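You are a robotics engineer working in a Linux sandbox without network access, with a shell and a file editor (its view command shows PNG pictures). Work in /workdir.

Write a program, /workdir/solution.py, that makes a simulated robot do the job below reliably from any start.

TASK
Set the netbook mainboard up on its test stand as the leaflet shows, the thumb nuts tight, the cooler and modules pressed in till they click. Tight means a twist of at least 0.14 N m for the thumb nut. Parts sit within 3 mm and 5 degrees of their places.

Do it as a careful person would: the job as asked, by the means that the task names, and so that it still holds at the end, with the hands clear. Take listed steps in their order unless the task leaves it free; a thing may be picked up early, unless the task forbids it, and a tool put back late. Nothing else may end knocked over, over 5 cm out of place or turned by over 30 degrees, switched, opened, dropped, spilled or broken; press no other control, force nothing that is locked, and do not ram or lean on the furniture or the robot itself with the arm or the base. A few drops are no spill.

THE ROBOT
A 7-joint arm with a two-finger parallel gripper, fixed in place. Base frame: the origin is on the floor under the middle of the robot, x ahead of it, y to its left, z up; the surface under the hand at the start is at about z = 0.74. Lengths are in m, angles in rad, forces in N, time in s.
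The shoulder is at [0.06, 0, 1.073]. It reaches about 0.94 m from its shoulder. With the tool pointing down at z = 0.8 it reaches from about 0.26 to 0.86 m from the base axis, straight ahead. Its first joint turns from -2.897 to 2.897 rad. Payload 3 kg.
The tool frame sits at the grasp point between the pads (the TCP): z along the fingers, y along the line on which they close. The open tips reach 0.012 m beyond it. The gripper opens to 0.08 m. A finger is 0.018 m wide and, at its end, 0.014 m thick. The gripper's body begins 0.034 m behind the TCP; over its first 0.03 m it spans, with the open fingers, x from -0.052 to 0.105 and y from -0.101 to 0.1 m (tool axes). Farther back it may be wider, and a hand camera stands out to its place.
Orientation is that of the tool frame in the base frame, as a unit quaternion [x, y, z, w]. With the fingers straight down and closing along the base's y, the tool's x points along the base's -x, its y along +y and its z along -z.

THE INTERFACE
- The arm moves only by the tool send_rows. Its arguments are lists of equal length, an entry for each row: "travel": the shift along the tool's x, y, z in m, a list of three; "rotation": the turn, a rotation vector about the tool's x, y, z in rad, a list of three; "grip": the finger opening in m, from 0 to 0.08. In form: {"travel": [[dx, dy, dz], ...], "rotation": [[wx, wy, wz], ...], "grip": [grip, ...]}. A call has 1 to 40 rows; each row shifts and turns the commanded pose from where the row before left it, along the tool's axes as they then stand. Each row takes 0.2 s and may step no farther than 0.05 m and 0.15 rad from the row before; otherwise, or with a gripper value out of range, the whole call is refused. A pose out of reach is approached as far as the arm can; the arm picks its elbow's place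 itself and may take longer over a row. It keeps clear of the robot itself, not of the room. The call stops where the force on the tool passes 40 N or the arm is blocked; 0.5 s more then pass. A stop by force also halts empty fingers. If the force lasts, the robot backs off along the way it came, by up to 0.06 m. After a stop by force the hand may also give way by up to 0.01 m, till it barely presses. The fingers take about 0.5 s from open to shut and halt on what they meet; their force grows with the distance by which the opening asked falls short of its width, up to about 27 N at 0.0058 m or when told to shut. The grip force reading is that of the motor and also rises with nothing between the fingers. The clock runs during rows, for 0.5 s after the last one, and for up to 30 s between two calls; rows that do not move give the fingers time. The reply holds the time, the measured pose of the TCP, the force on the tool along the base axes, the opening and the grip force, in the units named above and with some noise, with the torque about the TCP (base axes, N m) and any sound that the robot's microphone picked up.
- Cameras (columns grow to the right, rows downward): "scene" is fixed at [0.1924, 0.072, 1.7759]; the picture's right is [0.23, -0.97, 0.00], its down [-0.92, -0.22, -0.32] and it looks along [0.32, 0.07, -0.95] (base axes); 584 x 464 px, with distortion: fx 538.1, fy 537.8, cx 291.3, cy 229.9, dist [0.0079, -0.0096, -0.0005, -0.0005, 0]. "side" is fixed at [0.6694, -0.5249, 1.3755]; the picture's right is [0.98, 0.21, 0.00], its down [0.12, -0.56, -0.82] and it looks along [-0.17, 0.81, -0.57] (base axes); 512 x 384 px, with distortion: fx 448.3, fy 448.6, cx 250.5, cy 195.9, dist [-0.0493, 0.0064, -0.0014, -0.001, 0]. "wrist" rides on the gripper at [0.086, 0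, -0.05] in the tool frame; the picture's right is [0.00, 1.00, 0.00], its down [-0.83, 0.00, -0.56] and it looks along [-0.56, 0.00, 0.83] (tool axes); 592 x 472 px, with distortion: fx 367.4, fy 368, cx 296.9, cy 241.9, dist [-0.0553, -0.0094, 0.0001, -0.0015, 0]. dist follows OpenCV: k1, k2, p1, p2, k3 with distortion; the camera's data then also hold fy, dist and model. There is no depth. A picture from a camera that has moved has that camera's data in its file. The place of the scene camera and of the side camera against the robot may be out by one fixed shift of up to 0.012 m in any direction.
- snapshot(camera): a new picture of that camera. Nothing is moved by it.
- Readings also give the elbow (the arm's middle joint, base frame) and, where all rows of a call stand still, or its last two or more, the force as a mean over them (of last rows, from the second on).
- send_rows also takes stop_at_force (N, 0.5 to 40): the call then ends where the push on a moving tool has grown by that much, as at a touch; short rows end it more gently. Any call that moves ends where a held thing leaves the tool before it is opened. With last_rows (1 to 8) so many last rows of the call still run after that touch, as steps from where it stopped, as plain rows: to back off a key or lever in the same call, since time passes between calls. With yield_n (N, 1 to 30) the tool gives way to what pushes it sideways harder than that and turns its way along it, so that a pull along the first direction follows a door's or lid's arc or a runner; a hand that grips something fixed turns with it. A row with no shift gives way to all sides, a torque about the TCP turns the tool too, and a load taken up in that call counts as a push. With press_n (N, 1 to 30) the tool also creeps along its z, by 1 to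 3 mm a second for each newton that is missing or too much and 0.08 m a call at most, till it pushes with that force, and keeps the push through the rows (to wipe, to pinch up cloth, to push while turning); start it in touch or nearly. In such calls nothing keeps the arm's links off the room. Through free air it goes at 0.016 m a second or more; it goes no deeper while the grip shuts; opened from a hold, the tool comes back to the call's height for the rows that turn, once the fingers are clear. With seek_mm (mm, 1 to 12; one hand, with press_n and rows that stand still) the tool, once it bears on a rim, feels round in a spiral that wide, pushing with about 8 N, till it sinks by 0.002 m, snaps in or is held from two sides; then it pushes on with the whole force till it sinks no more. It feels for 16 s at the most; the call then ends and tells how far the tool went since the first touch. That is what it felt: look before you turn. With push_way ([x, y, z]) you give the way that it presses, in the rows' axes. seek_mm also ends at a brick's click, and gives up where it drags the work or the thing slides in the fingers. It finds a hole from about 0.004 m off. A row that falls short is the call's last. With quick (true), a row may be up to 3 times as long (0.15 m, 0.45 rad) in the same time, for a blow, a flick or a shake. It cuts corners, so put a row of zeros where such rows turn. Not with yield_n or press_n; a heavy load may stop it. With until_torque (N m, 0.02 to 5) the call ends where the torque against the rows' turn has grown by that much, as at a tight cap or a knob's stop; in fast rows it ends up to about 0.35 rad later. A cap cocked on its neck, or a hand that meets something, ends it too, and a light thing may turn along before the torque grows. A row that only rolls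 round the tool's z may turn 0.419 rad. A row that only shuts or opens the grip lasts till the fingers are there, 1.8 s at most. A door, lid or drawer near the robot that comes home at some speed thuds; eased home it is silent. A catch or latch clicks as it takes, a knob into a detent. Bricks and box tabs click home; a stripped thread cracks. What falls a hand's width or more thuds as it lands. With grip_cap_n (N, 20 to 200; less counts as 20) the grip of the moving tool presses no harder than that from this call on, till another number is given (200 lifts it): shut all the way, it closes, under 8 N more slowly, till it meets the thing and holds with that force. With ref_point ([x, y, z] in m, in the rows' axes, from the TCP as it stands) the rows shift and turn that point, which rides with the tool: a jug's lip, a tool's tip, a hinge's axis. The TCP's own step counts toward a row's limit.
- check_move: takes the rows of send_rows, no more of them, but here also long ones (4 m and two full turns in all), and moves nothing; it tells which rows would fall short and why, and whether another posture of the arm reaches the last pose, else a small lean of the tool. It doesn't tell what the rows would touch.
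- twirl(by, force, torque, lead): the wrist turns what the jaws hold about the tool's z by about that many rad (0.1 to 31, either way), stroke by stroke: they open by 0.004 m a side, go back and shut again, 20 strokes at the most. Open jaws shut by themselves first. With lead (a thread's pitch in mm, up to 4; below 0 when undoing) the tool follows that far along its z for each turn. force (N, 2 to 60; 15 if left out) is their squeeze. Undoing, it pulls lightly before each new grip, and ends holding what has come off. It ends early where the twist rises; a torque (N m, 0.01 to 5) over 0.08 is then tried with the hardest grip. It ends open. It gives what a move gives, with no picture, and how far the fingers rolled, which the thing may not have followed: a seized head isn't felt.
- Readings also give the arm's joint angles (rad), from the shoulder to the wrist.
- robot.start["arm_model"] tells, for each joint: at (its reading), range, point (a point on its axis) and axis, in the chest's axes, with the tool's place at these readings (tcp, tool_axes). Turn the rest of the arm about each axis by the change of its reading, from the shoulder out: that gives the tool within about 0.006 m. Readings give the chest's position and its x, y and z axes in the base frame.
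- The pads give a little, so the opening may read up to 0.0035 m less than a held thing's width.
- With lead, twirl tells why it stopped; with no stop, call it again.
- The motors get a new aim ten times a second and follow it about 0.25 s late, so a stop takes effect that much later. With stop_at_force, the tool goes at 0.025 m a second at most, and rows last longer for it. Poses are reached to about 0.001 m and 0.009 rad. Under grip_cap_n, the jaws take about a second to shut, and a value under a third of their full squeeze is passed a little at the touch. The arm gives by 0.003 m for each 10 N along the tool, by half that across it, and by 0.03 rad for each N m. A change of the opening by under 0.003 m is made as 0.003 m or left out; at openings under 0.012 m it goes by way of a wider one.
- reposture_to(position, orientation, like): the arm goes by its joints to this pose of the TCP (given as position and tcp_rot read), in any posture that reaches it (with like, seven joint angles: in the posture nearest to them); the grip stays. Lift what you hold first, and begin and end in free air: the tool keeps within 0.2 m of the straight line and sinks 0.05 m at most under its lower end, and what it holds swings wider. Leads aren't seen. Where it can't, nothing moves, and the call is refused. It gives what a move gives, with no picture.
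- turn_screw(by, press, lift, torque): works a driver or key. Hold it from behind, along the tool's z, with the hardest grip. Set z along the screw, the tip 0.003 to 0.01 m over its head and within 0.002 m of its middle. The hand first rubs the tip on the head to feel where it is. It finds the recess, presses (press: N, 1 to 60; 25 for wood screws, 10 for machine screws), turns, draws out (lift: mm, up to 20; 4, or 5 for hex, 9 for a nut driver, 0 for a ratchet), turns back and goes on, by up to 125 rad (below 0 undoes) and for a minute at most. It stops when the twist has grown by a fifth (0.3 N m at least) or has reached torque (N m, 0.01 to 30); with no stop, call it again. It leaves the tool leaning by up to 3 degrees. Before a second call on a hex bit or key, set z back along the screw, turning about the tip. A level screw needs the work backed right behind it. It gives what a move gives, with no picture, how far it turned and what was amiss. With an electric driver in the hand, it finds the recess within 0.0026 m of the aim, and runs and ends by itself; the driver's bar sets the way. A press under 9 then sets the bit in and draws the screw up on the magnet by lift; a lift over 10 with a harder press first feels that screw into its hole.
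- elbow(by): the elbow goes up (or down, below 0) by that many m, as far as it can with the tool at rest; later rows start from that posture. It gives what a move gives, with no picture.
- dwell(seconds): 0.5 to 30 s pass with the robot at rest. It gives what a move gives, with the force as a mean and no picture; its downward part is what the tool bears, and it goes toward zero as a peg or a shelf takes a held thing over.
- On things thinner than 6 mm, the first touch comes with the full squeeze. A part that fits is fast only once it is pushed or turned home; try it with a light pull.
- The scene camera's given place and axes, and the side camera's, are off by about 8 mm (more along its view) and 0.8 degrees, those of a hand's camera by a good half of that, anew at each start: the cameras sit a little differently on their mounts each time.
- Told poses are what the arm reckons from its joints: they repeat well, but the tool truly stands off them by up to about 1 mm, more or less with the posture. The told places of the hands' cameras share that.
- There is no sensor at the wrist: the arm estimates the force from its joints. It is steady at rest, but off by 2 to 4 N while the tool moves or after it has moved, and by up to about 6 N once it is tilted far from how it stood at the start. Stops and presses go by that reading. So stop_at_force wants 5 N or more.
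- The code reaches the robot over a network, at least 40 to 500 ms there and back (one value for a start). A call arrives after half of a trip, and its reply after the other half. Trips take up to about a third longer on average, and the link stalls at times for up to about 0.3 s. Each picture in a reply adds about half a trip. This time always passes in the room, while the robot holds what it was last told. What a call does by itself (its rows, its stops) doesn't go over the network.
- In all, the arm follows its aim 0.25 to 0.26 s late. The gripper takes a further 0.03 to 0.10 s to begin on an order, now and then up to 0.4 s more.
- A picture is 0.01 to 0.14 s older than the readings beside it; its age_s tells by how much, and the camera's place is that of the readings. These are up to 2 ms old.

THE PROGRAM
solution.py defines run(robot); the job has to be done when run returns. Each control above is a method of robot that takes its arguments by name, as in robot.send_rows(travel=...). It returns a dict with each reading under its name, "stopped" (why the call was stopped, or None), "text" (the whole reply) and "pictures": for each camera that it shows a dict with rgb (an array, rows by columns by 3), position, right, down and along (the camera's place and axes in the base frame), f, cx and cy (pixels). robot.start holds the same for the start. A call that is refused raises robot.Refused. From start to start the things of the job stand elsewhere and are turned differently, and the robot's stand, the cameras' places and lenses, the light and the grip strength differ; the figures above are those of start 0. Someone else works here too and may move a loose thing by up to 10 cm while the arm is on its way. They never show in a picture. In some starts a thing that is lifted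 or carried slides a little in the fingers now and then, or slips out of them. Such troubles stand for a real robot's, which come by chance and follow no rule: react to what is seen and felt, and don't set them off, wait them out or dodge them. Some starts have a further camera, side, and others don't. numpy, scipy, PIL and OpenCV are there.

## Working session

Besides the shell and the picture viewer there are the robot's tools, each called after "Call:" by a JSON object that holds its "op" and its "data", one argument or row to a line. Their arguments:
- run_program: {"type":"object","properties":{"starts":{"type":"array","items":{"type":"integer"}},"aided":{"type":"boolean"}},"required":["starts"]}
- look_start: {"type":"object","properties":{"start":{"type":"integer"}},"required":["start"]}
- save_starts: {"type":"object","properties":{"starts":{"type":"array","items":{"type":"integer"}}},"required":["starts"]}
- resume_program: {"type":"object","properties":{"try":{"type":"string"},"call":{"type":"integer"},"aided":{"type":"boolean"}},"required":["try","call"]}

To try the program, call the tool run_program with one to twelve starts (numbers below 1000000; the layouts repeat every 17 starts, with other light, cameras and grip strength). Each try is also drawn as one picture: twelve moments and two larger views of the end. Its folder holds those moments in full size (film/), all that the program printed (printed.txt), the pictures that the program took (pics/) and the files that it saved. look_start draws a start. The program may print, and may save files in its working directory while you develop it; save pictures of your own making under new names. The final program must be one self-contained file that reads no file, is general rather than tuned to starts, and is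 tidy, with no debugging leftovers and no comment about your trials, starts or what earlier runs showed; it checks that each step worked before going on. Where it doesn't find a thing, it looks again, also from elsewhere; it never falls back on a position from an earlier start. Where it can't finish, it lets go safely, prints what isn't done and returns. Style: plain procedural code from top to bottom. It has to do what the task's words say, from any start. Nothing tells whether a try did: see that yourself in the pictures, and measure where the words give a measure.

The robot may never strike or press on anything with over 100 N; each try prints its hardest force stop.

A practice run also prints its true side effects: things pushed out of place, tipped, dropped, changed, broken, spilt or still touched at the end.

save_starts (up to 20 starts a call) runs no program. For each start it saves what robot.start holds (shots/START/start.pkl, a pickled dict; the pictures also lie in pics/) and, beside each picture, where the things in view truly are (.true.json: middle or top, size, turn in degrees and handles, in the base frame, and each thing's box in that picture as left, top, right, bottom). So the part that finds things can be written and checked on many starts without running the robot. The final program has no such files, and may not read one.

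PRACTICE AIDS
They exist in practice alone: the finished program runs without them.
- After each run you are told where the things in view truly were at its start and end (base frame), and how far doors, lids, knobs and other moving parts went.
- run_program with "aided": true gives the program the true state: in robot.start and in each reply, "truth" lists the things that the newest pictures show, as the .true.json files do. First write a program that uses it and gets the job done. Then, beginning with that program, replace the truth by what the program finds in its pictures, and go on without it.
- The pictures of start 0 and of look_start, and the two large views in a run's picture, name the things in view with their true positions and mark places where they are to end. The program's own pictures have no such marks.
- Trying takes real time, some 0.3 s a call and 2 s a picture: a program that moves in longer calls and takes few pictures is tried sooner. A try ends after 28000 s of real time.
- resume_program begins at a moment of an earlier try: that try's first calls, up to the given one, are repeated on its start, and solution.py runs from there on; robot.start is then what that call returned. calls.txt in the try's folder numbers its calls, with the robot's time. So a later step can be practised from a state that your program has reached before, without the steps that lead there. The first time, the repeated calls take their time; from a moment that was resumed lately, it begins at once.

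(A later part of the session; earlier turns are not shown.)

```bash
cd /workdir && cat src/c_see.py src/d_stand.py src/e_survey.py
```

```text
# ---------------------------------------------------------------- pictures

COLOUR_BINS = (90, 90, 14)


def make_view(picture):
    axes = np.c_[picture["right"], picture["down"], picture["along"]]
    told = offset(np.r_[1000 * np.array(picture["position"]), Rotation.from_matrix(axes).as_rotvec()])
    image = picture["rgb"].astype(np.float32)
    return SimpleNamespace(image=image, told=told, pose=told, dist=picture.get("dist", np.zeros(5)),
                           focal=np.array([picture["f"], picture.get("fy", picture["f"])]),
                           centre=np.array([picture["cx"], picture["cy"]]),
                           free=np.ones(image.shape[:2], np.float32), edges=edge_map(image))


def edge_map(image):
    """Sharp edges of any contrast as unit vectors at twice their angle, so that their sign drops out."""
    smooth = cv2.GaussianBlur(np.sqrt(image + 4), (0, 0), 0.7)
    slope = cv2.Scharr(smooth, -1, 1, 0) + 1j * cv2.Scharr(smooth, -1, 0, 1)
    detail = smooth - cv2.GaussianBlur(smooth, (0, 0), 2.5)
    edges = 1.5 * (slope * (cv2.Scharr(detail, -1, 1, 0) + 1j * cv2.Scharr(detail, -1, 0, 1))).sum(2)
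    energy = (abs(slope) ** 2).sum(2)
    edges /= cv2.blur(cv2.dilate(energy, np.ones((5, 5))), (3, 3)) + 8 * np.median(energy) + 5
    return np.dstack([edges.real, edges.imag]).astype(np.float32)


def project(view, points):
    local = apply(inv(view.pose), points)
    depth = np.maximum(local[..., 2], 1.0)
    x, y = local[..., 0] / depth, local[..., 1] / depth
    k1, k2, p1, p2, _ = view.dist
    r = np.minimum(x * x + y * y, 2.0)
    gain = 1 + r * (k1 + r * k2)
    return np.stack([x * gain + 2 * p1 * x * y + p2 * (r + 2 * x * x),
                     y * gain + 2 * p2 * x * y + p1 * (r + 2 * y * y)], -1) * view.focal + view.centre


def sample(image, pixels):
    return cv2.remap(image, pixels.astype(np.float32), None, cv2.INTER_LINEAR)


def look():
    """A picture of the hand's camera, with the fingers masked out."""
    view = make_view(job.robot.snapshot(camera="wrist")["pictures"]["wrist"])
    view.pose = view.told @ job.eye
    for side in (-1, 1):
        finger = [[x, side * (job.gap / 2 + y), z] for x in (-11 if job.held is None else 5, 11)
                  for y, z in ((0, 13.5), (16, 13.5), (29, -20), (29, -40), (0, -40))]
        pixels = project(view, apply(job.tool, finger)).astype(np.int32)
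        cv2.fillConvexPoly(view.free, cv2.convexHull(pixels), 0)
    view.free = cv2.erode(view.free, np.ones((3, 3)), borderValue=0)
    return view


def cover(view, pieces, margin):
    """The pixels that some solids and faces cover, widened or narrowed by a margin."""
    mask = np.zeros_like(view.free)
    for piece in pieces:
        points = piece[apply(inv(view.pose), piece)[..., 2] > 20]
        if len(points):
            cv2.fillConvexPoly(mask, cv2.convexHull(project(view, points).astype(np.int32)), 1)
    return (cv2.dilate if margin > 0 else cv2.erode)(mask, np.ones((2 * abs(margin) + 1,) * 2))


def colour_counts(view, mask):
    """Each pixel's bin by hue and lightness, and how often each bin occurs under the mask."""
    red, green, blue = np.moveaxis(np.log(cv2.blur(view.image, (3, 3)) + 12), -1, 0)
    bins = [25 * (red - green) + 45, 25 * (blue - green) + 45, 4 * green - 9]
    bins = np.ravel_multi_index([values.astype(int) for values in bins], COLOUR_BINS, mode="clip")
    counts = np.bincount(bins.ravel(), (mask * view.free).ravel(), np.prod(COLOUR_BINS))
    return bins, gaussian_filter(counts.reshape(COLOUR_BINS), (0.8, 0.8, 1.2)).ravel()


def learn_colours(thing, views):
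    for view in views:
        mask = cover(view, [apply(thing.pose, piece) for piece in SHAPES[thing.name]], -1)
        job.colours[thing.name] = job.colours.get(thing.name, 0) + colour_counts(view, mask)[1].astype(np.float32)


def colour_share(view, name):
    """How much the colour of each pixel speaks for a part."""
    bins, scene = colour_counts(view, 1)
    part = job.colours[name] / job.colours[name].sum()
    return (part / (part + 3 * scene / scene.sum() + 1e-5))[bins]


def grid(pose, width, depth, step):
    """Points on the xy plane of a pose; rows run along its y."""
    x, y = np.meshgrid(np.arange(-width / 2, width / 2 + step / 2, step),
                       np.arange(-depth / 2, depth / 2 + step / 2, step))
    return apply(pose, np.dstack([x, y, 0 * x]))


def best_rectangle(feature, step, width, depth):
    """Where a map is high within a rectangle and low around it: score, row and column, turn."""
    reach = int((np.hypot(width, depth) / 2 + 16) / step)
    y, x = np.mgrid[-reach:reach + 1, -reach:reach + 1] * step
    found = []
    for turn in np.radians(np.arange(0, 180, 3)):
        outside = np.maximum(abs(x * np.cos(turn) + y * np.sin(turn)) - width / 2,
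                             abs(y * np.cos(turn) - x * np.sin(turn)) - depth / 2)
        inner, rim = outside < 0, (outside > 0) & (outside < 16)
        scores = cv2.filter2D(feature, -1, (inner / inner.sum() - rim / rim.sum()).astype(np.float32))
        found.append((scores.max(), np.unravel_index(scores.argmax(), scores.shape), turn))
    return max(found)


def outline(view, shape, pose, spacing):
    """Visible points on the outlines of a shape's pieces, with their normals in the picture."""
    points, normals = [np.zeros((1, 3))], [np.zeros((1, 2))]
    for piece in shape:
        corners = piece.reshape(-1, 3)
        pixels = project(view, apply(pose, corners)).astype(np.float32)
        if piece.ndim == 2 and cv2.contourArea(pixels, oriented=True) > 0:
            continue
        hull = np.arange(len(piece)) if piece.ndim == 2 else cv2.convexHull(pixels, returnPoints=False).ravel()
        hull = np.r_[hull, hull[0]]
        sides = np.diff(pixels[hull], axis=0)
        way = np.r_[0, np.cumsum(norm(sides, axis=1) + 1e-6)]
        count = int(np.clip(way[-1] / spacing, 6, 600))
        stops = (np.arange(count) + 0.5) * way[-1] / count
        points.append(np.stack([np.interp(stops, way, corners[hull, k]) for k in range(3)], -1))
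        normals.append(unit(sides[np.searchsorted(way, stops) - 1]) @ [[0, 1], [-1, 0]])
    points, normals = np.vstack(points), np.vstack(normals)
    seen = sample(view.free, project(view, apply(pose, points))[None])[0] > 0.99
    return points[seen], normals[seen]


def edge_strength(edges, pixels, normals):
    values = sample(edges, pixels)
    return values[..., 0] * (normals[..., 0] ** 2 - normals[..., 1] ** 2) + values[..., 1] * 2 * normals.prod(-1)


def search(views, shape, pose, reach, pivot=None):
    """Tries a grid of poses; reach holds the largest shifts and turns along the pivot's axes."""
    pivot = pose if pivot is None else pivot
    density = max(view.focal[0] / norm(view.pose[:3, 3] - pose[:3, 3]) for view in views)
    step = max(1.5 / density, max(reach[:3]) / 12)
    size = norm(apply(inv(pivot) @ pose, corners_of(shape)), axis=1).max()
    counts = np.ceil(np.array(reach) / step * [1, 1, 1, size, size, size]).astype(int)
    spans = [np.linspace(-r, r, 2 * n + 1) for r, n in zip(reach, counts)]
    shifts = np.stack(np.meshgrid(*spans[:3]), -1).reshape(-1, 3) @ pivot[:3, :3].T
    maps = [cv2.GaussianBlur(view.edges * view.free[..., None], (0, 0), 0.5 * step * density) for view in views]
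    best = -np.inf, pose
    for turn in np.stack(np.meshgrid(*spans[3:]), -1).reshape(-1, 3):
        turned = pivot @ offset(np.r_[0, 0, 0, turn]) @ inv(pivot) @ pose
        scores, count = np.zeros(len(shifts)), 1
        for view, edges in zip(views, maps):
            points, normals = outline(view, shape, turned, max(3, size * density / 12))
            if len(points):
                scores += edge_strength(edges, project(view, apply(turned, points) + shifts[:, None]), normals).sum(1)
                count += len(points)
        if scores.max() / count > best[0]:
            best = scores.max() / count, shifted(turned, shifts[scores.argmax()])
    return best[1]


def nearest_edges(view, shape, pose, window):
    """For the points of an outline: the nearest edge across it, and how clear that edge is."""
    points, normals = outline(view, shape, pose, 3)
    if not len(points):
        return points, normals, normals, np.zeros(0)
    pixels = project(view, apply(pose, points))
    steps = np.arange(-4, 4.1, 0.25)[:, None]
    strength = np.maximum(edge_strength(view.edges, pixels + steps[..., None] * normals, normals), 0)
    likely = strength * np.exp(-0.5 * (steps / window) ** 2)
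    peak = strength * (abs(steps - steps[likely.argmax(0), 0]) < 1.3) + 1e-9
    return points, normals, pixels + ((peak * steps).sum(0) / peak.sum(0))[:, None] * normals, likely.max(0)


def refine(views, shape, pose, slack, pivot=None):
    """Draws a pose onto the edges; slack tells how far it may be off. Gives it with the share that fits."""
    pivot = pose if pivot is None else pivot
    slack, values = np.array(slack, float), np.zeros(6)

    def posed(trial):
        return pivot @ offset(trial * slack) @ inv(pivot) @ pose

    def errors(trial):
        now = posed(trial)
        return np.concatenate([((project(view, apply(now, points)) - pixels) * normals).sum(1) * clear
                               for view, points, normals, pixels, clear in pairs] + [0.1 * trial] * 30)

    for window in (2.5, 1.5, 1.5):
        pairs = [(view, *nearest_edges(view, shape, posed(values), window)) for view in views]
        values = least_squares(errors, values, loss="soft_l1", f_scale=0.3, xtol=1e-4, ftol=1e-4).x
    clear = np.concatenate([nearest_edges(view, shape, posed(values), 1.0)[3] for view in views])
    return posed(values), clear.sum() / (len(clear) + 8)


def evidence(views, shape, pose):
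    """How much of an outline lies on edges, less what finds none. Lines that coincide count once."""
    total = 0
    for view in views:
        _, _, pixels, clear = nearest_edges(view, shape, pose, 1.0)
        total += (clear[np.unique(np.round(pixels / 2.5), axis=0, return_index=True)[1]] - 0.1).sum()
    return total


def locate(views, shape, pose, reach, turn):
    """The pose of a thing that stands near a guess, and how well it fits."""
    views = [view for view in views if len(outline(view, shape, pose, 6)[0]) > 3]
    if not views:
        return pose, 0.0
    pose = search(views, shape, pose, (reach, reach, 0, 0, 0, turn))
    return refine(views, shape, pose, (3, 3, 0, 0, 0, min(turn, 0.1)))


# ---------------------------------------------------------------- the stand and the camera's mount

SCREWS = np.array([[x, y, 0.0] for x in (-86, 86) for y in (-66, 66)])


def guess_stand(view, around):
    """The dark, colourless patch of a picture that is most like the stand's plate."""
    points = grid(frame(around[0], around[1], TABLE_HEIGHT + 5), 1000, 1000, 4)
    pixels = project(view, points)
    seen = sample(view.free, pixels) > 0.99
    colour = np.log(sample(cv2.blur(view.image, (3, 3)), pixels) + 8)
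    green = colour @ [-0.5, 1, -0.5]
    colour -= np.median(colour[seen & (green >= np.percentile(green[seen], 75))], axis=0)
    plate = np.clip(-4 * colour.mean(2), 0, 1) * np.clip(colour @ [7, -14, 7], 0, 1)
    _, cell, turn = best_rectangle(np.where(seen, plate, 0.4).astype(np.float32), 4, 189, 149)
    return frame(*points[cell][:2], TABLE_HEIGHT + PLATE_HEIGHT, turn)


def find_screws(view, stand, reach):
    """Pairs of a screw of the stand and its pixel."""
    y, x = np.mgrid[-28:29, -28:29] * 0.2
    ring = cv2.GaussianBlur(((np.hypot(x, y) < 4.1) & (np.hypot(x, y) > 1.3)).astype(np.float32), (0, 0), 2.5)
    found = []
    for screw in SCREWS:
        points = grid(stand @ frame(*screw), 2 * reach + 12, 2 * reach + 12, 0.2)
        pixels = project(view, points)
        scores = cv2.matchTemplate(sample(view.image.mean(2), pixels), ring, cv2.TM_CCOEFF_NORMED)
        scores *= cv2.erode(sample(view.free, pixels), np.ones((45, 45)))[28:-28, 28:-28]
        if scores.max() > 0.75:
            found.append((screw, pixels[28:-28, 28:-28][np.unravel_index(scores.argmax(), scores.shape)]))
    return found


def adjust(views, reach):
    """Fits the stand's pose and the camera's seat on its mount to the screws; gives their errors in pixels."""
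    seen = [(view, screw, pixel) for view in views for screw, pixel in find_screws(view, job.stand, reach)]
    level = TABLE_HEIGHT + PLATE_HEIGHT

    def errors(values):
        job.eye, job.stand = offset(values[:6]), frame(*values[6:])
        for view in views:
            view.pose = view.told @ job.eye
        misses = [project(view, apply(job.stand, screw)) - pixel for view, screw, pixel in seen]
        return np.concatenate(misses + [values[:6] / [20, 20, 20, 0.04, 0.04, 0.04], [(values[8] - level) / 2]])

    start = np.r_[difference(np.eye(4), job.eye), job.stand[:3, 3], heading(job.stand)]
    scale = [1, 1, 1, 0.005, 0.005, 0.005, 1, 1, 1, 0.005]
    for spread in (3.0, 0.4):
        start = least_squares(errors, start, x_scale=scale, loss="cauchy", f_scale=spread).x
    return norm(errors(start)[:2 * len(seen)].reshape(-1, 2), axis=1)


def find_stand():
    scene = make_view(job.robot.start["pictures"]["scene"])
    vantages = [guess_stand(scene, (550, 150))[:3, 3]]
    vantages += [SHOULDER + [520 * np.cos(a), 520 * np.sin(a), 0] for a in (0.6, 0.0, 1.2, -0.6, -1.2)]
    for point in vantages:
        for _ in range(2):
            radius = np.clip(norm((point - SHOULDER)[:2]) - 100, 360, 700)
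            yaw = bearing(point)
            travel(hand_pose(SHOULDER + [radius * np.cos(yaw), radius * np.sin(yaw), -20], yaw))
            view = look()
            job.stand, job.eye = guess_stand(view, point), np.eye(4)
            point = job.stand[:3, 3]
            if (adjust([view], 12) < 1.5).sum() >= 3:
                lettering = [sample(view.image, project(view, grid(job.stand @ frame(y=y), 100, 8, 1))).mean()
                             for y in (-64, 64)]
                job.stand = job.stand @ frame(yaw=pi * (lettering[1] > lettering[0]))
                return view
    raise Trouble("the test stand was not found")


def calibrate(first_view):
    """Looks at the stand's screws from all round and at several heights and leans."""
    views = [first_view]
    middle = job.stand[:3, 3]
    spins = [wrap(heading(job.stand) + k * pi / 2 - bearing(middle), 0.785) for k in range(4)]
    for yaw in np.clip(sorted(spins), -1.75, 3.3) + bearing(middle):
        ahead = np.array([np.cos(yaw), np.sin(yaw), 0])
        sideways = abs(np.cos(yaw - heading(job.stand))) > 0.7
        for height, back, tilt in ((165, 25, 0.0), (115, 15, 0.0), (130, 50, 0.3), (110, 15, -0.4)):
            pose = hand_pose(middle + height * UP - back * ahead, yaw, tilt)
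            if comfort(pose) > 0.05 and not (tilt and sideways):
                travel(pose)
                views.append(look())
        adjust(views, 14)
    misses = adjust(views, 3)
    if (misses < 1.0).sum() < 16:
        raise Trouble("the hand's camera could not be calibrated on the stand")
    job.table = job.stand[2, 3] - PLATE_HEIGHT
    job.things = [new_thing("stand", job.stand, fixed=True)]
    job.board = job.stand @ frame(0, 5, 14)
    log('stand', job.stand[:3, 3], np.degrees(heading(job.stand)).round(2), (difference(np.eye(4), job.eye) * [1, 1, 1, 1e3, 1e3, 1e3]).round(1), len(views), len(misses), np.median(misses).round(2), misses.max().round(1))  # dbg


# ---------------------------------------------------------------- finding the loose things

SURVEY_STEP = 2.0
# For each thing: the colour that marks it, the size of that patch, its level, the turns to try, and how many there are.
LOOSE = {
    "leaflet": ("paper", 420, 80, 0, (0, pi), 1),
    "board": ("blue", 156, 108, 24, (0, pi), 1),
    "rack": ("dark", 92, 170, 0, (0, pi), 1),
    "heat sink": ("warm", 42, 42, 0, SQUARE[:2], 1),
    "fan": ("dark", 42, 42, 0, (0, pi / 8, pi / 4, -pi / 8), 1),
    "nut": ("warm", 19, 19, 0, (0,), 4),
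    "spacer": ("white", 12, 12, 0, (0,), 4),
}


def survey_views(turn):
    views = []
    for x, y in ((0, 110), (-260, 110), (-260, -130), (0, -130), (260, -130), (260, 110)):
        target = apply(job.stand, (x, y, 0))
        yaws = heading(job.stand) + pi / 2 + turn + np.array([0, 0.5, -0.5, 1, -1, 1.5, -1.5, 2, -2, 3])
        poses = [hand_pose(target + [-85 * np.cos(yaw), -85 * np.sin(yaw), 285 if turn else 262], yaw) for yaw in yaws]
        pose = max(poses, key=lambda pose: min(comfort(pose), 0.15))
        if comfort(pose) > 0:
            travel(pose)
            views.append(look())
    return views


def colour_maps(views, points):
    """A plan of the table from above, split into the colours of the things. Also gives the table's extent."""
    total, weights = 0, 1e-9
    for view in views:
        pixels = project(view, points)
        weight = (sample(view.free, pixels) * unit(view.pose[:3, 3] - points)[..., 2] ** 10)[..., None]
        total, weights = total + weight * sample(cv2.blur(view.image, (2, 2)), pixels), weights + weight
    colour = np.log(total / weights + 6)
    green = np.minimum(colour[..., 1] - colour[..., 0], colour[..., 1] - colour[..., 2])
    colour -= np.median(colour[green > np.percentile(green, 70)], axis=0)
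    red, blue, light = colour[..., 0] - colour[..., 1], colour[..., 2] - colour[..., 1], colour.mean(2)

    bare = cv2.erode((cv2.blur(np.hypot(red, blue), (3, 3)) < 0.08).astype(np.uint8), np.ones((7, 7)))
    labels = cv2.connectedComponents(bare)[1]
    large = np.flatnonzero(np.bincount(labels.ravel())[1:] > 1500) + 1
    table = np.zeros_like(bare)
    cv2.fillConvexPoly(table, cv2.convexHull(cv2.findNonZero(np.isin(labels, large).astype(np.uint8))), 1)

    def above(values, low, span):
        return np.clip((values - low) / span, 0, 1)

    warm, cold = above(red - blue, 0.2, 0.25), above(blue - red, 0.25, 0.25)
    grey = above(red + blue, 0.05, 0.12) * (1 - warm)
    maps = {"warm": warm, "blue": cold, "dark": above(-light, 0.35, 0.3) * (1 - cold) * (1 - warm),
            "white": grey * above(light, -0.1, 0.3), "paper": np.maximum(grey, cold)}
    return {name: (values * cv2.dilate(table, np.ones((13, 13)))).astype(np.float32)
            for name, values in maps.items()}, table


def racked_shape(name):
    return [np.maximum(piece, [-99, -99, 6]) for piece in SHAPES[name]]


def slot_pose(rack, x, y):
    return rack @ frame(x, y + 0.5, 4, roll=0.05)


def full_shape(name):
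    """The rack is told from its reverse by what still stands in it."""
    if name != "rack":
        return SHAPES[name]
    return SHAPES[name] + [apply(slot_pose(np.eye(4), x, y), piece) for item, x, y in job.racked
                           for piece in racked_shape(item)]


def survey(views):
    """Finds everything that is not yet fitted."""
    points = grid(job.stand @ frame(0, 10, -2), 840, 600, SURVEY_STEP)
    maps, table = colour_maps(views, points)
    job.bare = points[cv2.erode(table, np.ones((31, 31)), borderValue=0) > 0]
    job.things = [thing for thing in job.things if thing.fixed or thing.strayed]

    def strike_out(pose, width, depth):
        x, y, _ = np.moveaxis(apply(inv(pose), points), -1, 0)
        for values in maps.values():
            values[(abs(x) < width / 2) & (abs(y) < depth / 2)] = 0

    strike_out(job.stand, 197, 157)
    for thing in job.things:
        if thing.name == "rest":
            strike_out(thing.pose, 126, 76)
        if thing.strayed:
            strike_out(thing.pose, *bounds(thing.name)[1][:2] + 16)
    for name, (colour, width, depth, level, turns, count) in LOOSE.items():
        wanted = count - sum(thing.name == name for thing in job.things)
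        for _ in range(wanted + 2):
            if wanted == 0:
                break
            match, cell, turn = best_rectangle(maps[colour], SURVEY_STEP, width, depth)
            if match < 0.2:
                break
            guesses = [frame(*points[cell][:2], job.table + level, heading(job.stand) + turn + extra) for extra in turns]
            pose, fit = max((locate(views, full_shape(name), guess, 14, 0 if len(turns) == 1 else 0.2 if width < 50 else 0.06)
                             for guess in guesses), key=lambda result: result[1])
            log(' ', name, apply(inv(job.stand), pose[:3, 3]).round(0), np.degrees(wrap(heading(pose) - heading(job.stand))).round(), 'match %.2f fit %.2f' % (match, fit))  # dbg
            if fit < 0.2:
                maps[colour][max(cell[0] - 8, 0):cell[0] + 8, max(cell[1] - 8, 0):cell[1] + 8] = 0
                continue
            wanted -= 1
            job.things.append(new_thing(name, pose))
            learn_colours(job.things[-1], views if name in GRIPS else [])
            if name == "leaflet":
                strike_out(pose @ frame(y=150), 450, 390)
            else:
                strike_out(pose, width + 16, depth + 16)
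            if name == "rack":
                job.things += [new_thing(slot[0], slot_pose(pose, *slot[1:]), slot=slot) for slot in job.racked]
```

```bash
cd /workdir && cat src/f_handle.py
```

```text
# ---------------------------------------------------------------- picking up and setting down

def merit(pose, openings, points):
    """How well the hand fits at a pose and on the way down to it (below 0: hardly), and the best of the openings."""
    ease = min(comfort(pose), comfort(shifted(pose, 60 * UP)))
    if ease < 0:
        return ease - 1, openings[0]
    points = points[norm(points - pose[:3, 3], axis=1) < 330]
    room, opening = max((min(clearance(pose, opening, points), 6 + opening - min(openings)), opening)
                        for opening in openings)
    return min(ease / 0.12, room / 5, 1) * (1 + 0.005 * min(room, 12) + 0.1 * min(ease, 0.4)), opening


def best_seat(thing, hold, seats):
    """Of the seats that look alike, the one where the hand fits best."""
    points = obstacles(without=thing)
    rated = [(merit(seat @ inv(hold), [GRIPS[thing.name][0] + play(thing)], points)[0]
              - 0.03 * abs(stance(seat @ inv(hold))[6] - stance(thing.pose @ inv(hold))[6]), seat) for seat in seats]
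    return max(rated, key=lambda pair: pair[0])


def possible_grasps(thing):
    """Grasps of an upright thing, each with its worth, its opening and whether it is a plain one. Where room is short,
    the hand may stand aside or askew with its fingers wide: shutting them draws the part in."""
    width, centre, yaws = GRIPS[thing.name]
    points = obstacles(without=thing)
    asides = (0,) if yaws is EDGEWISE else (0, -8, 8, -16, 16, -24, 24)
    skews = (0, -0.25, 0.25, -0.5, 0.5, pi / 4) if yaws is SQUARE else (0, -0.09, 0.09) if yaws is ROUND else (0,)
    ways = sorted((abs(tilt) + abs(aside) / 25 + 2 * abs(skew), tilt, aside, skew)
                  for tilt in np.r_[-0.87, np.arange(-8, 6) / 10] for aside in asides for skew in skews)
    grasps = []
    for cost, tilt, aside, skew in ways:
        span = width * (np.cos(skew) + abs(np.sin(skew))) + 2 * abs(aside)
        openings = [span + play(thing)] + [min(span + 12, 80)] * (thing.name != "board")
        depth = 7 * (abs(tilt) > 0.45)
        height = centre[2] - 12.2 + (12.2 - depth) * np.cos(tilt) + 9 * abs(np.sin(tilt))
        plain = not aside and not skew and abs(tilt) <= (0 if thing.name == "nut" else 0.4)
        for yaw in yaws if openings[0] <= 80 else ():
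            grasp = hand_pose((centre[0], centre[1], height), yaw + skew, tilt) @ frame(0, aside, -depth)
            value, opening = merit(thing.pose @ grasp, openings, points)
            if value > -0.9:
                value -= 2 * (value < 0) + cost + 0.01 * abs(stance(thing.pose @ grasp)[6])
                grasps.append((value, grasp, opening, plain))
        if sum(entry[0] > 1 - cost for entry in grasps) > 3:
            break
    return sorted(grasps, key=lambda entry: -entry[0])


def plan_grasp(thing, seats):
    """The grasp, relative to the thing, its opening, and whether it serves to seat the thing without a regrasp."""
    plans = []
    for value, grasp, opening, plain in possible_grasps(thing)[:10]:
        fits = plain * max(0, best_seat(thing, inv(grasp), seats)[0])
        if fits or not is_card(thing):
            plans.append((value + 0.3 * fits, grasp, opening, fits > 0))
    if not plans:
        raise Trouble(f"there is no room to grasp the {thing.name}")
    return max(plans, key=lambda plan: plan[0])[1:]


def sight(thing, view):
    """Finds the thing, or the rack that it stands in, in a close picture; tells whether it is there."""
    target = thing if thing.slot is None else next(other for other in job.things if other.name == "rack")
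    pose, reach, turn = target.pose, 8, 0.06
    if target.name not in ("board", "rack"):
        shifts = grid(np.eye(4), 30, 30, 1).reshape(-1, 1, 3)
        scores = silhouette_scores([view], [likeness(view, thing)], apply(pose, hull_corners(thing.name)) + shifts, 1.2)
        pose, reach, turn = shifted(pose, shifts[scores.argmax(), 0]), 1.5, 0 if GRIPS[thing.name][2] is ROUND else 0.15
        log('  colour', shifts[scores.argmax(), 0], '%.2f' % scores.max())  # dbg
        if scores.max() < 0.3:
            return False
    pose, fit = locate([view], full_shape(target.name), pose, reach, turn)
    log('  sight', thing.name, difference(target.pose, pose) * [1, 1, 1, 57, 57, 57], 'fit %.2f' % fit)  # dbg
    if fit < 0.22:
        return False
    target.pose = pose
    for other in job.things:
        if other.slot is not None and target.name == "rack":
            other.pose = slot_pose(pose, *other.slot[1:])
    return True


def descend(goal, step=4.0, force=8):
    """Goes to a pose below, stopping at a touch; tells whether it got there."""
    return move(goal, step, stop_at_force=force)


def reach_for(thing, goal):
    move(goal @ frame(z=-45), 10)
    if not descend(goal) and norm(difference(goal, job.tool)[:3]) > 3.5:
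        raise Trouble(f"the hand was blocked on its way to the {thing.name}")


def take_hold(thing, point, axis, width):
    """Shuts the fingers on a thing and lifts it clear. They centre its point and line its axis up with theirs."""
    set_fingers(width - (3.5 if is_card(thing) and thing.strayed else 2))
    if not is_holding() or job.gap > width * (1.42 if GRIPS[thing.name][2] is SQUARE else 1) + 3:
        raise Trouble(f"the fingers missed the {thing.name}")
    hold = inv(job.tool) @ thing.pose
    held_at = apply(hold, point) * [1, 0, 1]
    hold = offset(np.r_[0, 0, 0, np.cross(hold[:3, :3] @ axis, [0, 1, 0])]) @ hold
    job.held, job.hold = thing, shifted(hold, held_at - apply(hold, point))
    log('  gap %.1f' % job.gap, job.reading['finger_force'], held_at)  # dbg
    forget(thing)
    if thing.slot is not None:
        job.racked.remove(thing.slot)
    if thing.name == "board" and not thing.strayed:
        job.things.append(new_thing("rest", thing.pose, fixed=True))
    thing.slot, thing.strayed = None, True
    move(shifted(job.aim, 10 * UP), 2)


def pick_up(thing, seats):
    """Grasps and lifts a thing that stands the right way up. Tells whether the grasp serves to seat it."""
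    for _ in range(3):
        grasp, job.opening, direct = plan_grasp(thing, seats)
        expected = thing.pose
        travel(thing.pose @ grasp @ frame(z=-55))
        views = [look()]
        if not sight(thing, views[0]):
            raise Trouble(f"the {thing.name} is not where it was")
        if norm(difference(expected, thing.pose) * [1, 1, 1, 40, 40, 40]) < 4:
            break
    log('  grasp tilt %.1f spin %.2f open %.0f direct %s' % (np.arcsin(norm(grasp[:2, 2])), stance(thing.pose @ grasp)[6], job.opening, direct), 'q', job.reading["joint angles"])  # dbg
    reach_for(thing, thing.pose @ grasp)
    views.append(look())
    shape = SHAPES[thing.name] if thing.slot is None else racked_shape(thing.name)
    pose, fit = refine(views, shape, thing.pose, (1.5, 1.5, 0.3, 0.05 * is_card(thing), 0, 0.03))
    log('  close', difference(thing.pose, pose) * [1, 1, 1, 57, 57, 57], 'fit %.2f' % fit, '%.2f' % refine(views[1:], shape, pose, np.zeros(6))[1])  # dbg
    if thing.slot is None and refine(views[1:], shape, pose, np.zeros(6))[1] < 0.15:
        raise Trouble(f"the {thing.name} is not between the fingers")
    thing.pose = pose
    learn_colours(thing, views)
    take_hold(thing, GRIPS[thing.name][1], grasp[:3, 1], GRIPS[thing.name][0])
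    return direct and (is_card(thing) or job.gap < GRIPS[thing.name][0] + 3)


def measure_hold():
    """Sees how the held part sits in the fingers now: about as it was taken, or slid."""
    view, name, tool = look(), job.held.name, job.tool
    shape, expected = SHAPES[name][:1 if name == "heat sink" else None], tool @ job.hold
    colours = (colour_share(view, name) - 0.25) * view.free

    def coloured(pose):
        return 0.05 * (colours * cover(view, [apply(pose, piece) for piece in shape], 0)).sum()

    def score(pose):
        return evidence([view], shape, pose) + coloured(pose)

    # The battery is a disc, which can roll between the pads.
    rolls = (0, -0.1, 0.1, -0.2, 0.2) if name == "clock battery" else (0,)
    guesses = [tool @ frame(x, 0, 4, roll=roll) @ frame(z=-4) @ job.hold for x in (0, -1.2, 1.2, -2.4, 2.4) for roll in rolls]
    slack = (0.7, 0.4, 0.4, 0.005 + max(rolls) / 5, 0.02, 0.01)
    near = max((refine([view], shape, guess, slack, tool)[0] for guess in guesses),
               key=lambda pose: score(pose) - norm((pose - expected)[:3, 3]))
    guesses = [search([view], shape, shifted(expected, 5 * tool[:3, 2]), (6, 0, 10, 0, 0.3, 0), tool),
               max((shifted(expected, z * tool[:3, 2]) for z in range(-3, 15)), key=coloured)]
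    far = max((refine([view], shape, guess, (1, 0.4, 2, 0.005, 0.05, 0.01), tool)[0] for guess in guesses), key=score)
    has_slid = score(far) > score(near) + 0.1 * abs(evidence([view], shape, near)) + 4
    log('  hold near', difference(tool, near @ inv(job.hold)) * [1, 1, 1, 57, 57, 57], '%.0f' % score(near), 'far', difference(tool, far @ inv(job.hold))[::2] * [1, 1, 57], '%.0f' % score(far), 'SLID' * bool(has_slid), 'call', len(job.robot.log) - 1)  # dbg
    job.hold = inv(tool) @ (far if has_slid else near)


def pitch_in_hand():
    """How far the held part's top leans towards the camera while the hand is upright."""
    return np.arctan2(job.hold[0, 2], -job.hold[2, 2])


def height_over(seat):
    return (job.tool @ job.hold)[2, 3] - seat[2, 3]


def bring_over(seats):
    """Carries the held part to above its seat; gives the seat chosen."""
    seat = best_seat(job.held, job.hold, seats)[1]
    travel(seat @ inv(job.hold))
    measure_hold()
    if abs(pitch_in_hand()) > 0.65:
        set_down(-pitch_in_hand())
        raise Trouble("the part had swung round between the fingers")
    return seat


def lower(seat, rim):
    """Lowers the held part past the rim of its seat, till it touches; gives the height left."""
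    target, bias = seat @ inv(job.hold), np.zeros(3)
    descend(shifted(target, UP * (rim + 7)), 3)
    for height in rim + np.array([5, 3.5, 2, 0.5]):
        bias = np.clip(bias + 0.5 * (target - job.tool)[:3, 3] * [1, 1, 0], -1, 1)
        if not descend(shifted(target, bias + UP * height), 2, 7) or height_over(seat) > height + 2:
            return height_over(seat)
    error = (job.tool - target)[:2, 3]  # dbg
    descend(shifted(target, bias - 1.5 * UP), 1.2, 7)
    log('  lower err', error, 'end', (job.tool - target)[:3, 3], 'F', job.reading["ft_force"], bool(job.reading["stopped"]))  # dbg
    return height_over(seat)


def feel_in(seat):
    """Rubs the held part round on the rim that it bears on, till it sinks in. Tells whether it did so at the seat."""
    send([job.aim] * 2, loaded=True, press_n=8, seek_mm=5, push_way=(-job.tool[2, :3]).tolist())
    job.aim = job.tool
    off = (job.tool @ job.hold - seat)[:3, 3]
    log('  seek', off, job.reading["stopped"], job.reading["ft_force"])  # dbg
    return "sank" in (job.reading["stopped"] or "") and norm(off[:2]) < 5.5


def hand_over():
    """The held thing is from now on taken to stand where it is."""
    thing, job.held = job.held, None
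    thing.pose = job.tool @ job.hold
    job.things.append(thing)
    return thing


def back_off():
    """Opens the fingers a little if they press on something, and rises clear of everything."""
    if job.reading["finger_force"] > 4:
        set_fingers(min(80, job.gap + 5))
    move(raised(job.aim, job.table + 80), 8)


def let_go():
    """Takes the load off, opens a little and rises."""
    move(job.tool, loaded=True)
    set_fingers(min(80, job.gap + 0.3 + play(hand_over())))
    move(shifted(job.aim, 55 * UP), 8)


def set_down(tilt):
    """Puts the held thing on a free spot of the table, with the hand as near this tilt as the table allows."""
    tilt = np.clip(tilt, LEAST_TILT, MOST_TILT)
    spots = job.bare[::23]
    spots = spots[abs(norm((spots - SHOULDER)[:, :2], axis=1) - 550) < 130]
    points = obstacles()
    room = np.array([norm((points[::3] - spot)[:, :2], axis=1).min() for spot in spots])
    costs = norm(spots - job.tool[:3, 3], axis=1) - 8 * np.minimum(room - bounds(job.held.name)[1].max() / 2, 60)
    choices = []
    for index in np.argsort(costs)[:160:4]:
        for spin in (0, pi / 2, -pi / 2, pi):
            pose = raised(hand_pose(spots[index] - 50 * UP, bearing(spots[index]) + spin, tilt), job.table)
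            value = min(merit(pose, [job.gap + 12], points)[0], 1)
            choices.append((600 * value - costs[index] - 30 * abs(stance(pose)[6] - stance(job.tool)[6]), pose))
    pose = max(choices, key=lambda choice: choice[0])[1]
    travel(pose)
    descend(shifted(pose, -1.5 * UP), 1.5, 6)
    log('  set down tilt %.2f' % tilt, job.tool[:3, 3], (job.tool - pose)[2, 3].round(1), job.reading["ft_force"])  # dbg
    let_go()
```

```bash
cd /workdir && cat src/f_lost.py
```

```text
# ---------------------------------------------------------------- finding a part that has slipped out

DIRECTIONS = np.array([[np.cos(a), np.sin(a)] for a in np.arange(20) * pi / 10])
CUBE_TURNS = Rotation.create_group("O").as_matrix()


def views_around(point, distance):
    """Pictures of a spot from as many sides as the arm allows."""
    leaflet, views = obstacles(["leaflet"]), []
    for spin in (-1.5, 0.0, 1.5, 3.0):
        poses = [hand_pose(point, bearing(point) + spin + extra, tilt)
                 @ frame(0.56 * distance - 86, 0, 50 - 0.83 * distance)
                 for tilt in (-0.15, 0.1, -0.4, 0.3) for extra in (0, -0.3, 0.3, -0.6, 0.6)]
        poses = [raised(pose, job.table + 80) for pose in poses]
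        pose = next((pose for pose in poses if comfort(pose) > 0.05 and clearance(pose, 80, leaflet) > 20), None)
        if pose is not None:
            travel(pose)
            views.append(look())
    return views


def likeness(view, thing):
    """How much each pixel speaks for the part. What else is known to stand about is left out."""
    known = [apply(other.pose, piece) for other in job.things if other is not thing and other.name != "rest"
             for piece in ([SKELETONS["leaflet"]] if other.name == "leaflet"
                           else SHAPES[other.name][other.name in ("stand", "board", "rack"):])]
    return (colour_share(view, thing.name) * view.free * (1 - cover(view, known, 1))).astype(np.float32)


def likely_places(thing, views, around, reach, count):
    """The points at which the pictures agree best on a patch of the part's colours."""
    size = np.sqrt(np.prod(np.sort(bounds(thing.name)[1])[1:]))
    points = grid(frame(*around), 2 * reach, 2 * reach, max(2, reach / 120))
    points[..., 2] = ground(points, 1)
    points = np.vstack([points + UP * height for height in (2, 7, 13, 22)])
    votes, counts = 0, 0
    for view in views:
        spread = 0.25 * size * view.focal[0] / norm(view.pose[:3, 3] - around)
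        values = likeness(view, thing)
        blobs = cv2.GaussianBlur(values, (0, 0), spread) - cv2.GaussianBlur(values, (0, 0), 3 * spread)
        pixels = project(view, points)
        votes, counts = votes + np.sqrt(np.maximum(sample(blobs, pixels), 0)), counts + sample(view.free, pixels)
    votes, places = votes / (counts + 0.5), []
    for _ in range(count):
        places.append(points[np.unravel_index(votes.argmax(), votes.shape)])
        log('    place', places[-1], votes.max().round(2))  # dbg
        votes[norm((points - places[-1])[..., :2], axis=2) < size + 5] = 0
    return places


def silhouette_scores(views, maps, points, width):
    """For many placings of a part's corners: how well their outlines part its colours from the rest."""
    scores = 0
    for view, values in zip(views, maps):
        step = width * view.focal[0] / norm(view.pose[:3, 3] - points[0, 0])
        pixels = project(view, points).astype(np.float32)
        rim = np.take_along_axis(pixels, (pixels @ DIRECTIONS.T).argmax(1)[..., None], 1)
        sides = np.repeat(np.roll(rim, -1, 1) - rim, 3, 1)
        stops = np.repeat(rim, 3, 1) + sides * np.tile([1 / 6, 1 / 2, 5 / 6], len(DIRECTIONS))[:, None]
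        normals, lengths = unit(sides) @ [[0, -1], [1, 0]], norm(sides, axis=2)
        values, edges = (cv2.GaussianBlur(layer, (0, 0), 0.5 * step) for layer in (values, view.edges))
        contrast = sample(values, stops - step * normals) - sample(values, stops + step * normals)
        scores = scores + ((contrast + 0.7 * edge_strength(edges, stops, normals)) * lengths).sum(1) / lengths.sum(1)
    return scores


def fit_freely(thing, views, place):
    """The pose of a part that lies near a place in any way, and how well it fits."""
    shape, (middle, size) = SHAPES[thing.name], bounds(thing.name)
    corners = hull_corners(thing.name) - middle
    maps = [likeness(view, thing) for view in views]
    chance, radius = np.random.default_rng(0), norm(size) / 2
    turns = Rotation.from_rotvec(chance.uniform(-pi, pi, (480, 1)) * UP).as_matrix() @ np.tile(CUBE_TURNS, (20, 1, 1))
    places = np.tile(place, (len(turns), 1))
    for spread in (0.25, 0.2, 0.15, 0.1, 0.07, 0.05, 0.03, 0.02):
        copies = 4800 // len(turns)
        turns = Rotation.from_rotvec(chance.normal(0, spread, (4800, 3))).as_matrix() @ np.tile(turns, (copies, 1, 1))
        places = np.tile(places, (copies, 1)) + chance.normal(0, 0.6 * spread * radius, (4800, 3))
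        points = corners @ turns.transpose(0, 2, 1) + places[:, None]
        scores = silhouette_scores(views, maps, points, 0.6 + 0.5 * spread * radius)
        best = np.argsort(-scores + np.maximum(job.table - 1 - points[..., 2].min(1), 0))[:120]
        turns, places = turns[best], places[best]
    found = []
    for turn in CUBE_TURNS[abs(abs(CUBE_TURNS) @ size - size).max(1) < 3]:
        pose = offset(np.r_[places[0], Rotation.from_matrix(turns[0] @ turn).as_rotvec()])
        if thing.name == "board" and pose[2, 2] < -0.5:
            continue
        pose = search(views, shape, pose @ frame(*-middle), (2, 2, 2, 0, 0, 0))
        for reach in (radius / 10, radius / 20):
            pose = search(views, shape, pose, (reach / 2, reach / 2, reach, 0, 0, 0)) if reach > 4 else pose
            pose, fit = refine(views, shape, pose, (2, 2, 2, 0.1, 0.1, 0.1), pose @ frame(*middle))
        found.append((evidence(views, shape, pose), pose, fit))
    _, pose, fit = max(found, key=lambda entry: entry[0])
    log('    fit', apply(pose, middle), 'lean %.0f fit %.2f sil %.2f' % (57.3 * lean_of(pose), fit, scores.max() / len(views)), sorted([(round(e), round(57.3 * lean_of(q))) for e, q, f in found])[::-1][:8])  # dbg
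    return pose, fit


def find_again(thing, reach):
    """Looks for a part that may have fallen: first around its last place, then all over the table."""
    forget(thing)
    back_off()
    set_fingers(80)
    middle, size = bounds(thing.name)
    spot = np.r_[apply(thing.pose, middle)[:2], job.table + 10]
    for around, reach in ((spot, reach), (spot, 220), (job.stand[:3, 3], 480)):
        distance = 150 + size.max() + reach * (reach > 40)
        views = survey_views(0.4) if reach > 400 else views_around(around, distance)
        for place in likely_places(thing, views, around, reach, 1 if reach <= 40 else 3):
            close = views if reach <= 40 else views_around(place, 150 + size.max())
            if len(close) < 2:
                continue
            pose, fit = fit_freely(thing, close, likely_places(thing, close, place, 16, 1)[0])
            apart = [norm(apply(other.pose, middle) - apply(pose, middle)) for other in job.things
                     if other.name == thing.name]
            if fit > 0.25 and min(apart, default=99) > 6:
                upside_down = thing.name == "spacer" and pose[2, 2] < 0
                thing.pose = pose @ frame(z=12, roll=pi) if upside_down else pose
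                job.things.append(thing)
                return
    raise Lost(f"the {thing.name} could not be found again")


# ---------------------------------------------------------------- righting a part that has fallen over

def next_pitch(pitch):
    """The next rest on the way to upright for a part that lies at this pitch."""
    return 0.0 if abs(pitch) < 2.2 else np.sign(pitch) * pi / 2


def hinge_of(thing):
    """The point by which a fallen part is taken."""
    return np.array([0, 0, GRIPS[thing.name][1][2] - 4]) if is_card(thing) else bounds(thing.name)[0]


def deepest_grasp(centre, yaw, tilt, span):
    """The hand pose that has a point farthest within the pads while the tips stay off the ground, and that depth."""
    shifts = np.arange(-8, 9, 2)
    poses = [hand_pose(centre, yaw, tilt) @ frame(-x, 0, -3) for x in shifts]
    tips = np.array([apply(pose, finger_tips(span + 4)) for pose in poses])
    backs = np.maximum((ground(tips, 1) + 0.3 - tips[..., 2]).max(1) / np.cos(tilt), 0)
    depths = np.minimum(9 - abs(shifts), 9.2 - backs)
    best = np.argmax(np.minimum(depths, 4.5) - 0.01 * abs(shifts))
    return poses[best] @ frame(z=-backs[best]), depths[best]


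def pick_up_fallen(thing):
    """Grasps a lying part, if possible with the hand tilted so that tilting back will raise it; gives the tilt for that.
    Taken otherwise than by its sides, a part can only be moved to where there is more room, or be rolled flat."""
    width, _, yaws = GRIPS[thing.name]
    middle, size = bounds(thing.name)
    holds = [(frame(yaw=yaw)[:3, 1], width, hinge_of(thing)) for yaw in yaws]
    holds += [(side * np.eye(3)[k], size[k], middle) for k in (1, 2) for side in (1, -1) if size[k] > 6]
    forget(thing)
    points, plans = obstacles(), []
    for number, (axis, span, point) in enumerate(holds):
        across = thing.pose[:3, :3] @ axis
        yaw = np.arctan2(-across[0], across[1])
        _, face, top = thing.pose[:3, :3].T @ frame(yaw=yaw)[:3, :3]
        pitch = np.arctan2(-top[0], top[2])
        roll = wrap(2 * np.arctan2(-face[0], face[2])) / 2 if axis[2] and is_card(thing) else 0
        for tilt in np.linspace(LEAST_TILT, MOST_TILT, 11) if abs(across[2]) < 0.5 else ():
            pose, depth = deepest_grasp(apply(thing.pose, point), yaw, tilt, span)
            wanted = tilt + (next_pitch(pitch) - pitch if number < len(yaws) else -roll)
            short = max(wanted - MOST_TILT, LEAST_TILT - wanted, 0)
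            if number >= len(yaws):
                short += 2.5 + 0.3 * abs(tilt) - 0.5 * abs(roll)
            elif is_card(thing):
                short = abs(pitch - tilt) / 2 if depth > 4 else 0.8 + 2 * abs(tilt)
            value, opening = merit(pose, [span + 5, span + 10], points)
            if value > -0.3 and depth > -1.5 and span <= 75:
                value = min(value, 0.6) - 2 * (value < 0) + 0.1 * min(depth, 4) - short - abs(across[2]) - 0.05 * abs(tilt)
                plans.append((value, pose @ frame(z=1.0 * (depth < 2.5)), min(opening, 80), (point, axis, span), wanted))
    job.things.append(thing)
    if not plans:
        raise Trouble(f"there is no room to grasp the {thing.name}")
    _, pose, job.opening, grip, wanted = max(plans, key=lambda plan: plan[0])
    log('  rescue lean %.0f hand' % (57.3 * lean_of(thing.pose)), stance(pose)[3:], apply(inv(pose) @ thing.pose, grip[0]), grip[1], job.opening, 'value %.2f' % _, 'call', len(job.robot.log))  # dbg
    travel(pose @ frame(z=-45))
    reach_for(thing, pose)
    log('  down', job.tool[2, 3] - job.table, job.reading["ft_force"])  # dbg
    take_hold(thing, *grip)
    return wanted


def take_deeper():
    """Lays a card that is held by the very tips on top of a thumb nut, and takes it again farther in."""
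    thing, pitch, choices = job.held, pitch_in_hand(), []
    points = obstacles()
    for x, y in STUDS:
        for yaw in heading(job.board) + SQUARE:
            pose = hand_pose((0, 0, 0), yaw, np.sign(pitch) * pi / 2 - pitch)
            corners = apply(pose @ job.hold, corners_of(SHAPES[thing.name]))
            underside_middle = np.r_[apply(pose @ job.hold, bounds(thing.name)[0] + UP)[:2], corners[:, 2].min()]
            pose = shifted(pose, apply(job.board, (x, y, 13)) - underside_middle)
            grasp = hand_pose(apply(pose @ job.hold, hinge_of(thing)) + 6 * UP, yaw)
            value = min(merit(grasp, [job.gap + play(thing)], points)[0], 0.8)
            choices.append((value - 0.05 * abs(stance(grasp)[6] - stance(job.tool)[6]), pose, grasp))
    _, pose, grasp = max(choices, key=lambda choice: choice[0])
    travel(pose)
    descend(shifted(pose, 0.3 * UP), 1.5, 6)
    log('  deeper %.2f' % _, (job.tool - pose)[:3, 3], job.reading["ft_force"], 'call', len(job.robot.log))  # dbg
    set_fingers(job.gap + play(hand_over()))
    descend(grasp, 2)
    take_hold(thing, hinge_of(thing), np.sign(job.hold[1, 0]) * np.array([1, 0, 0]), GRIPS[thing.name][0])


def swing_card():
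    """Stands a card up between the fingers: its contacts go under the board's edge and the hand swings round that."""
    pitch, hinge = pitch_in_hand(), hinge_of(job.held)
    pivot, arm = apply(job.hold, hinge), hinge[2] - 5.5
    thickness = 0.6 if bounds(job.held.name)[1][1] < 4 else 2.3
    leans = np.linspace(abs(pitch), -0.07, 20)
    arc = [(-14, 0, -2.5, abs(pitch)), (0, 0, -2.5, abs(pitch))] + [(0, 0, 0, lean) for lean in leans]
    edges = [frame(-78, 0, -2), frame(78, 0, -2, pi)]
    edges += [frame(x, -54 * side, -2, side * pi / 2) for x in (-24, 0, 24) for side in (1, -1)]
    points, choices = obstacles(), []
    for edge in edges:
        edge = job.board @ edge
        poses = [hand_pose(apply(edge @ frame(back, pitch=pi / 2 - lean), (-arm, 0, gap - thickness)),
                           heading(edge) + pi * (pitch < 0)) @ frame(*-pivot) for back, _, gap, lean in arc]
        value = min(merit(pose, [job.gap], points)[0] for pose in poses[::3])
        choices.append((min(value, 0.4) - 0.02 * abs(stance(poses[0])[6] - stance(job.tool)[6]), edge, poses))
    _, edge, poses = max(choices, key=lambda choice: choice[0])
    log('  swing %.2f' % _, apply(inv(job.board), edge[:3, 3]), pivot, '%.2f' % pitch, 'call', len(job.robot.log))  # dbg
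    travel(poses[0])
    if descend(poses[0], 2) and descend(poses[1], 2):
        job.hold = frame(*pivot) @ frame(pitch=pitch) @ frame(*-pivot) @ job.hold
        send(poses[2:], loaded=True, stop_at_force=25)
        log('  swung', (job.tool - poses[-1])[:3, 3], job.reading["ft_force"], job.reading["stopped"])  # dbg
    move(shifted(job.aim, -12 * edge[:3, 0]), 3)


def measure_card():
    """Sees how far a card has swung between the fingers, and which of its faces it shows."""
    view, tool, shape = look(), job.tool, SHAPES[job.held.name]
    guesses = [search([view], shape, tool @ frame(z=3) @ job.hold @ frame(yaw=turn), (8, 0, 8, 0, 0.5, 0), tool)
               for turn in (0, pi)]
    poses = [refine([view], shape, guess, (1, 0.4, 2, 0.005, 0.05, 0.01), tool)[0] for guess in guesses]
    log('  faces', [(round(evidence([view], shape, pose)), difference(tool, pose @ frame(yaw=turn) @ inv(job.hold))[::2] * [1, 1, 57]) for pose, turn in zip(poses, (0, pi))], 'call', len(job.robot.log) - 1)  # dbg
    job.hold = inv(tool) @ max(poses, key=lambda pose: evidence([view], shape, pose))


def stand_card_up():
    """Brings a card that was picked up lying into line with the fingers; tells whether that worked."""
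    if apply(job.hold, hinge_of(job.held))[2] > 8.5 and bounds(job.held.name)[1][1] < 4:
        take_deeper()
    for _ in range(3):
        if abs(pitch_in_hand()) > 0.45:
            swing_card()
        if abs(pitch_in_hand()) < 0.45:
            measure_card()
        if abs(pitch_in_hand()) < 0.45:
            return True
    return False


def fetch(thing, seats):
    """Takes a part in a grasp that serves to seat it, setting it down and righting it as often as that needs."""
    for _ in range(6):
        if lean_of(thing.pose) < (0.4 if is_card(thing) or thing.name == "board" else 0.1):
            if pick_up(thing, seats):
                return
            set_down(-pitch_in_hand())
            continue
        tilt = pick_up_fallen(thing)
        if is_card(thing) and abs(job.hold[1, 0]) > 0.9 and stand_card_up():
            return
        set_down(tilt)
        find_again(thing, 40)
    raise Trouble(f"the {thing.name} could not be righted")
```

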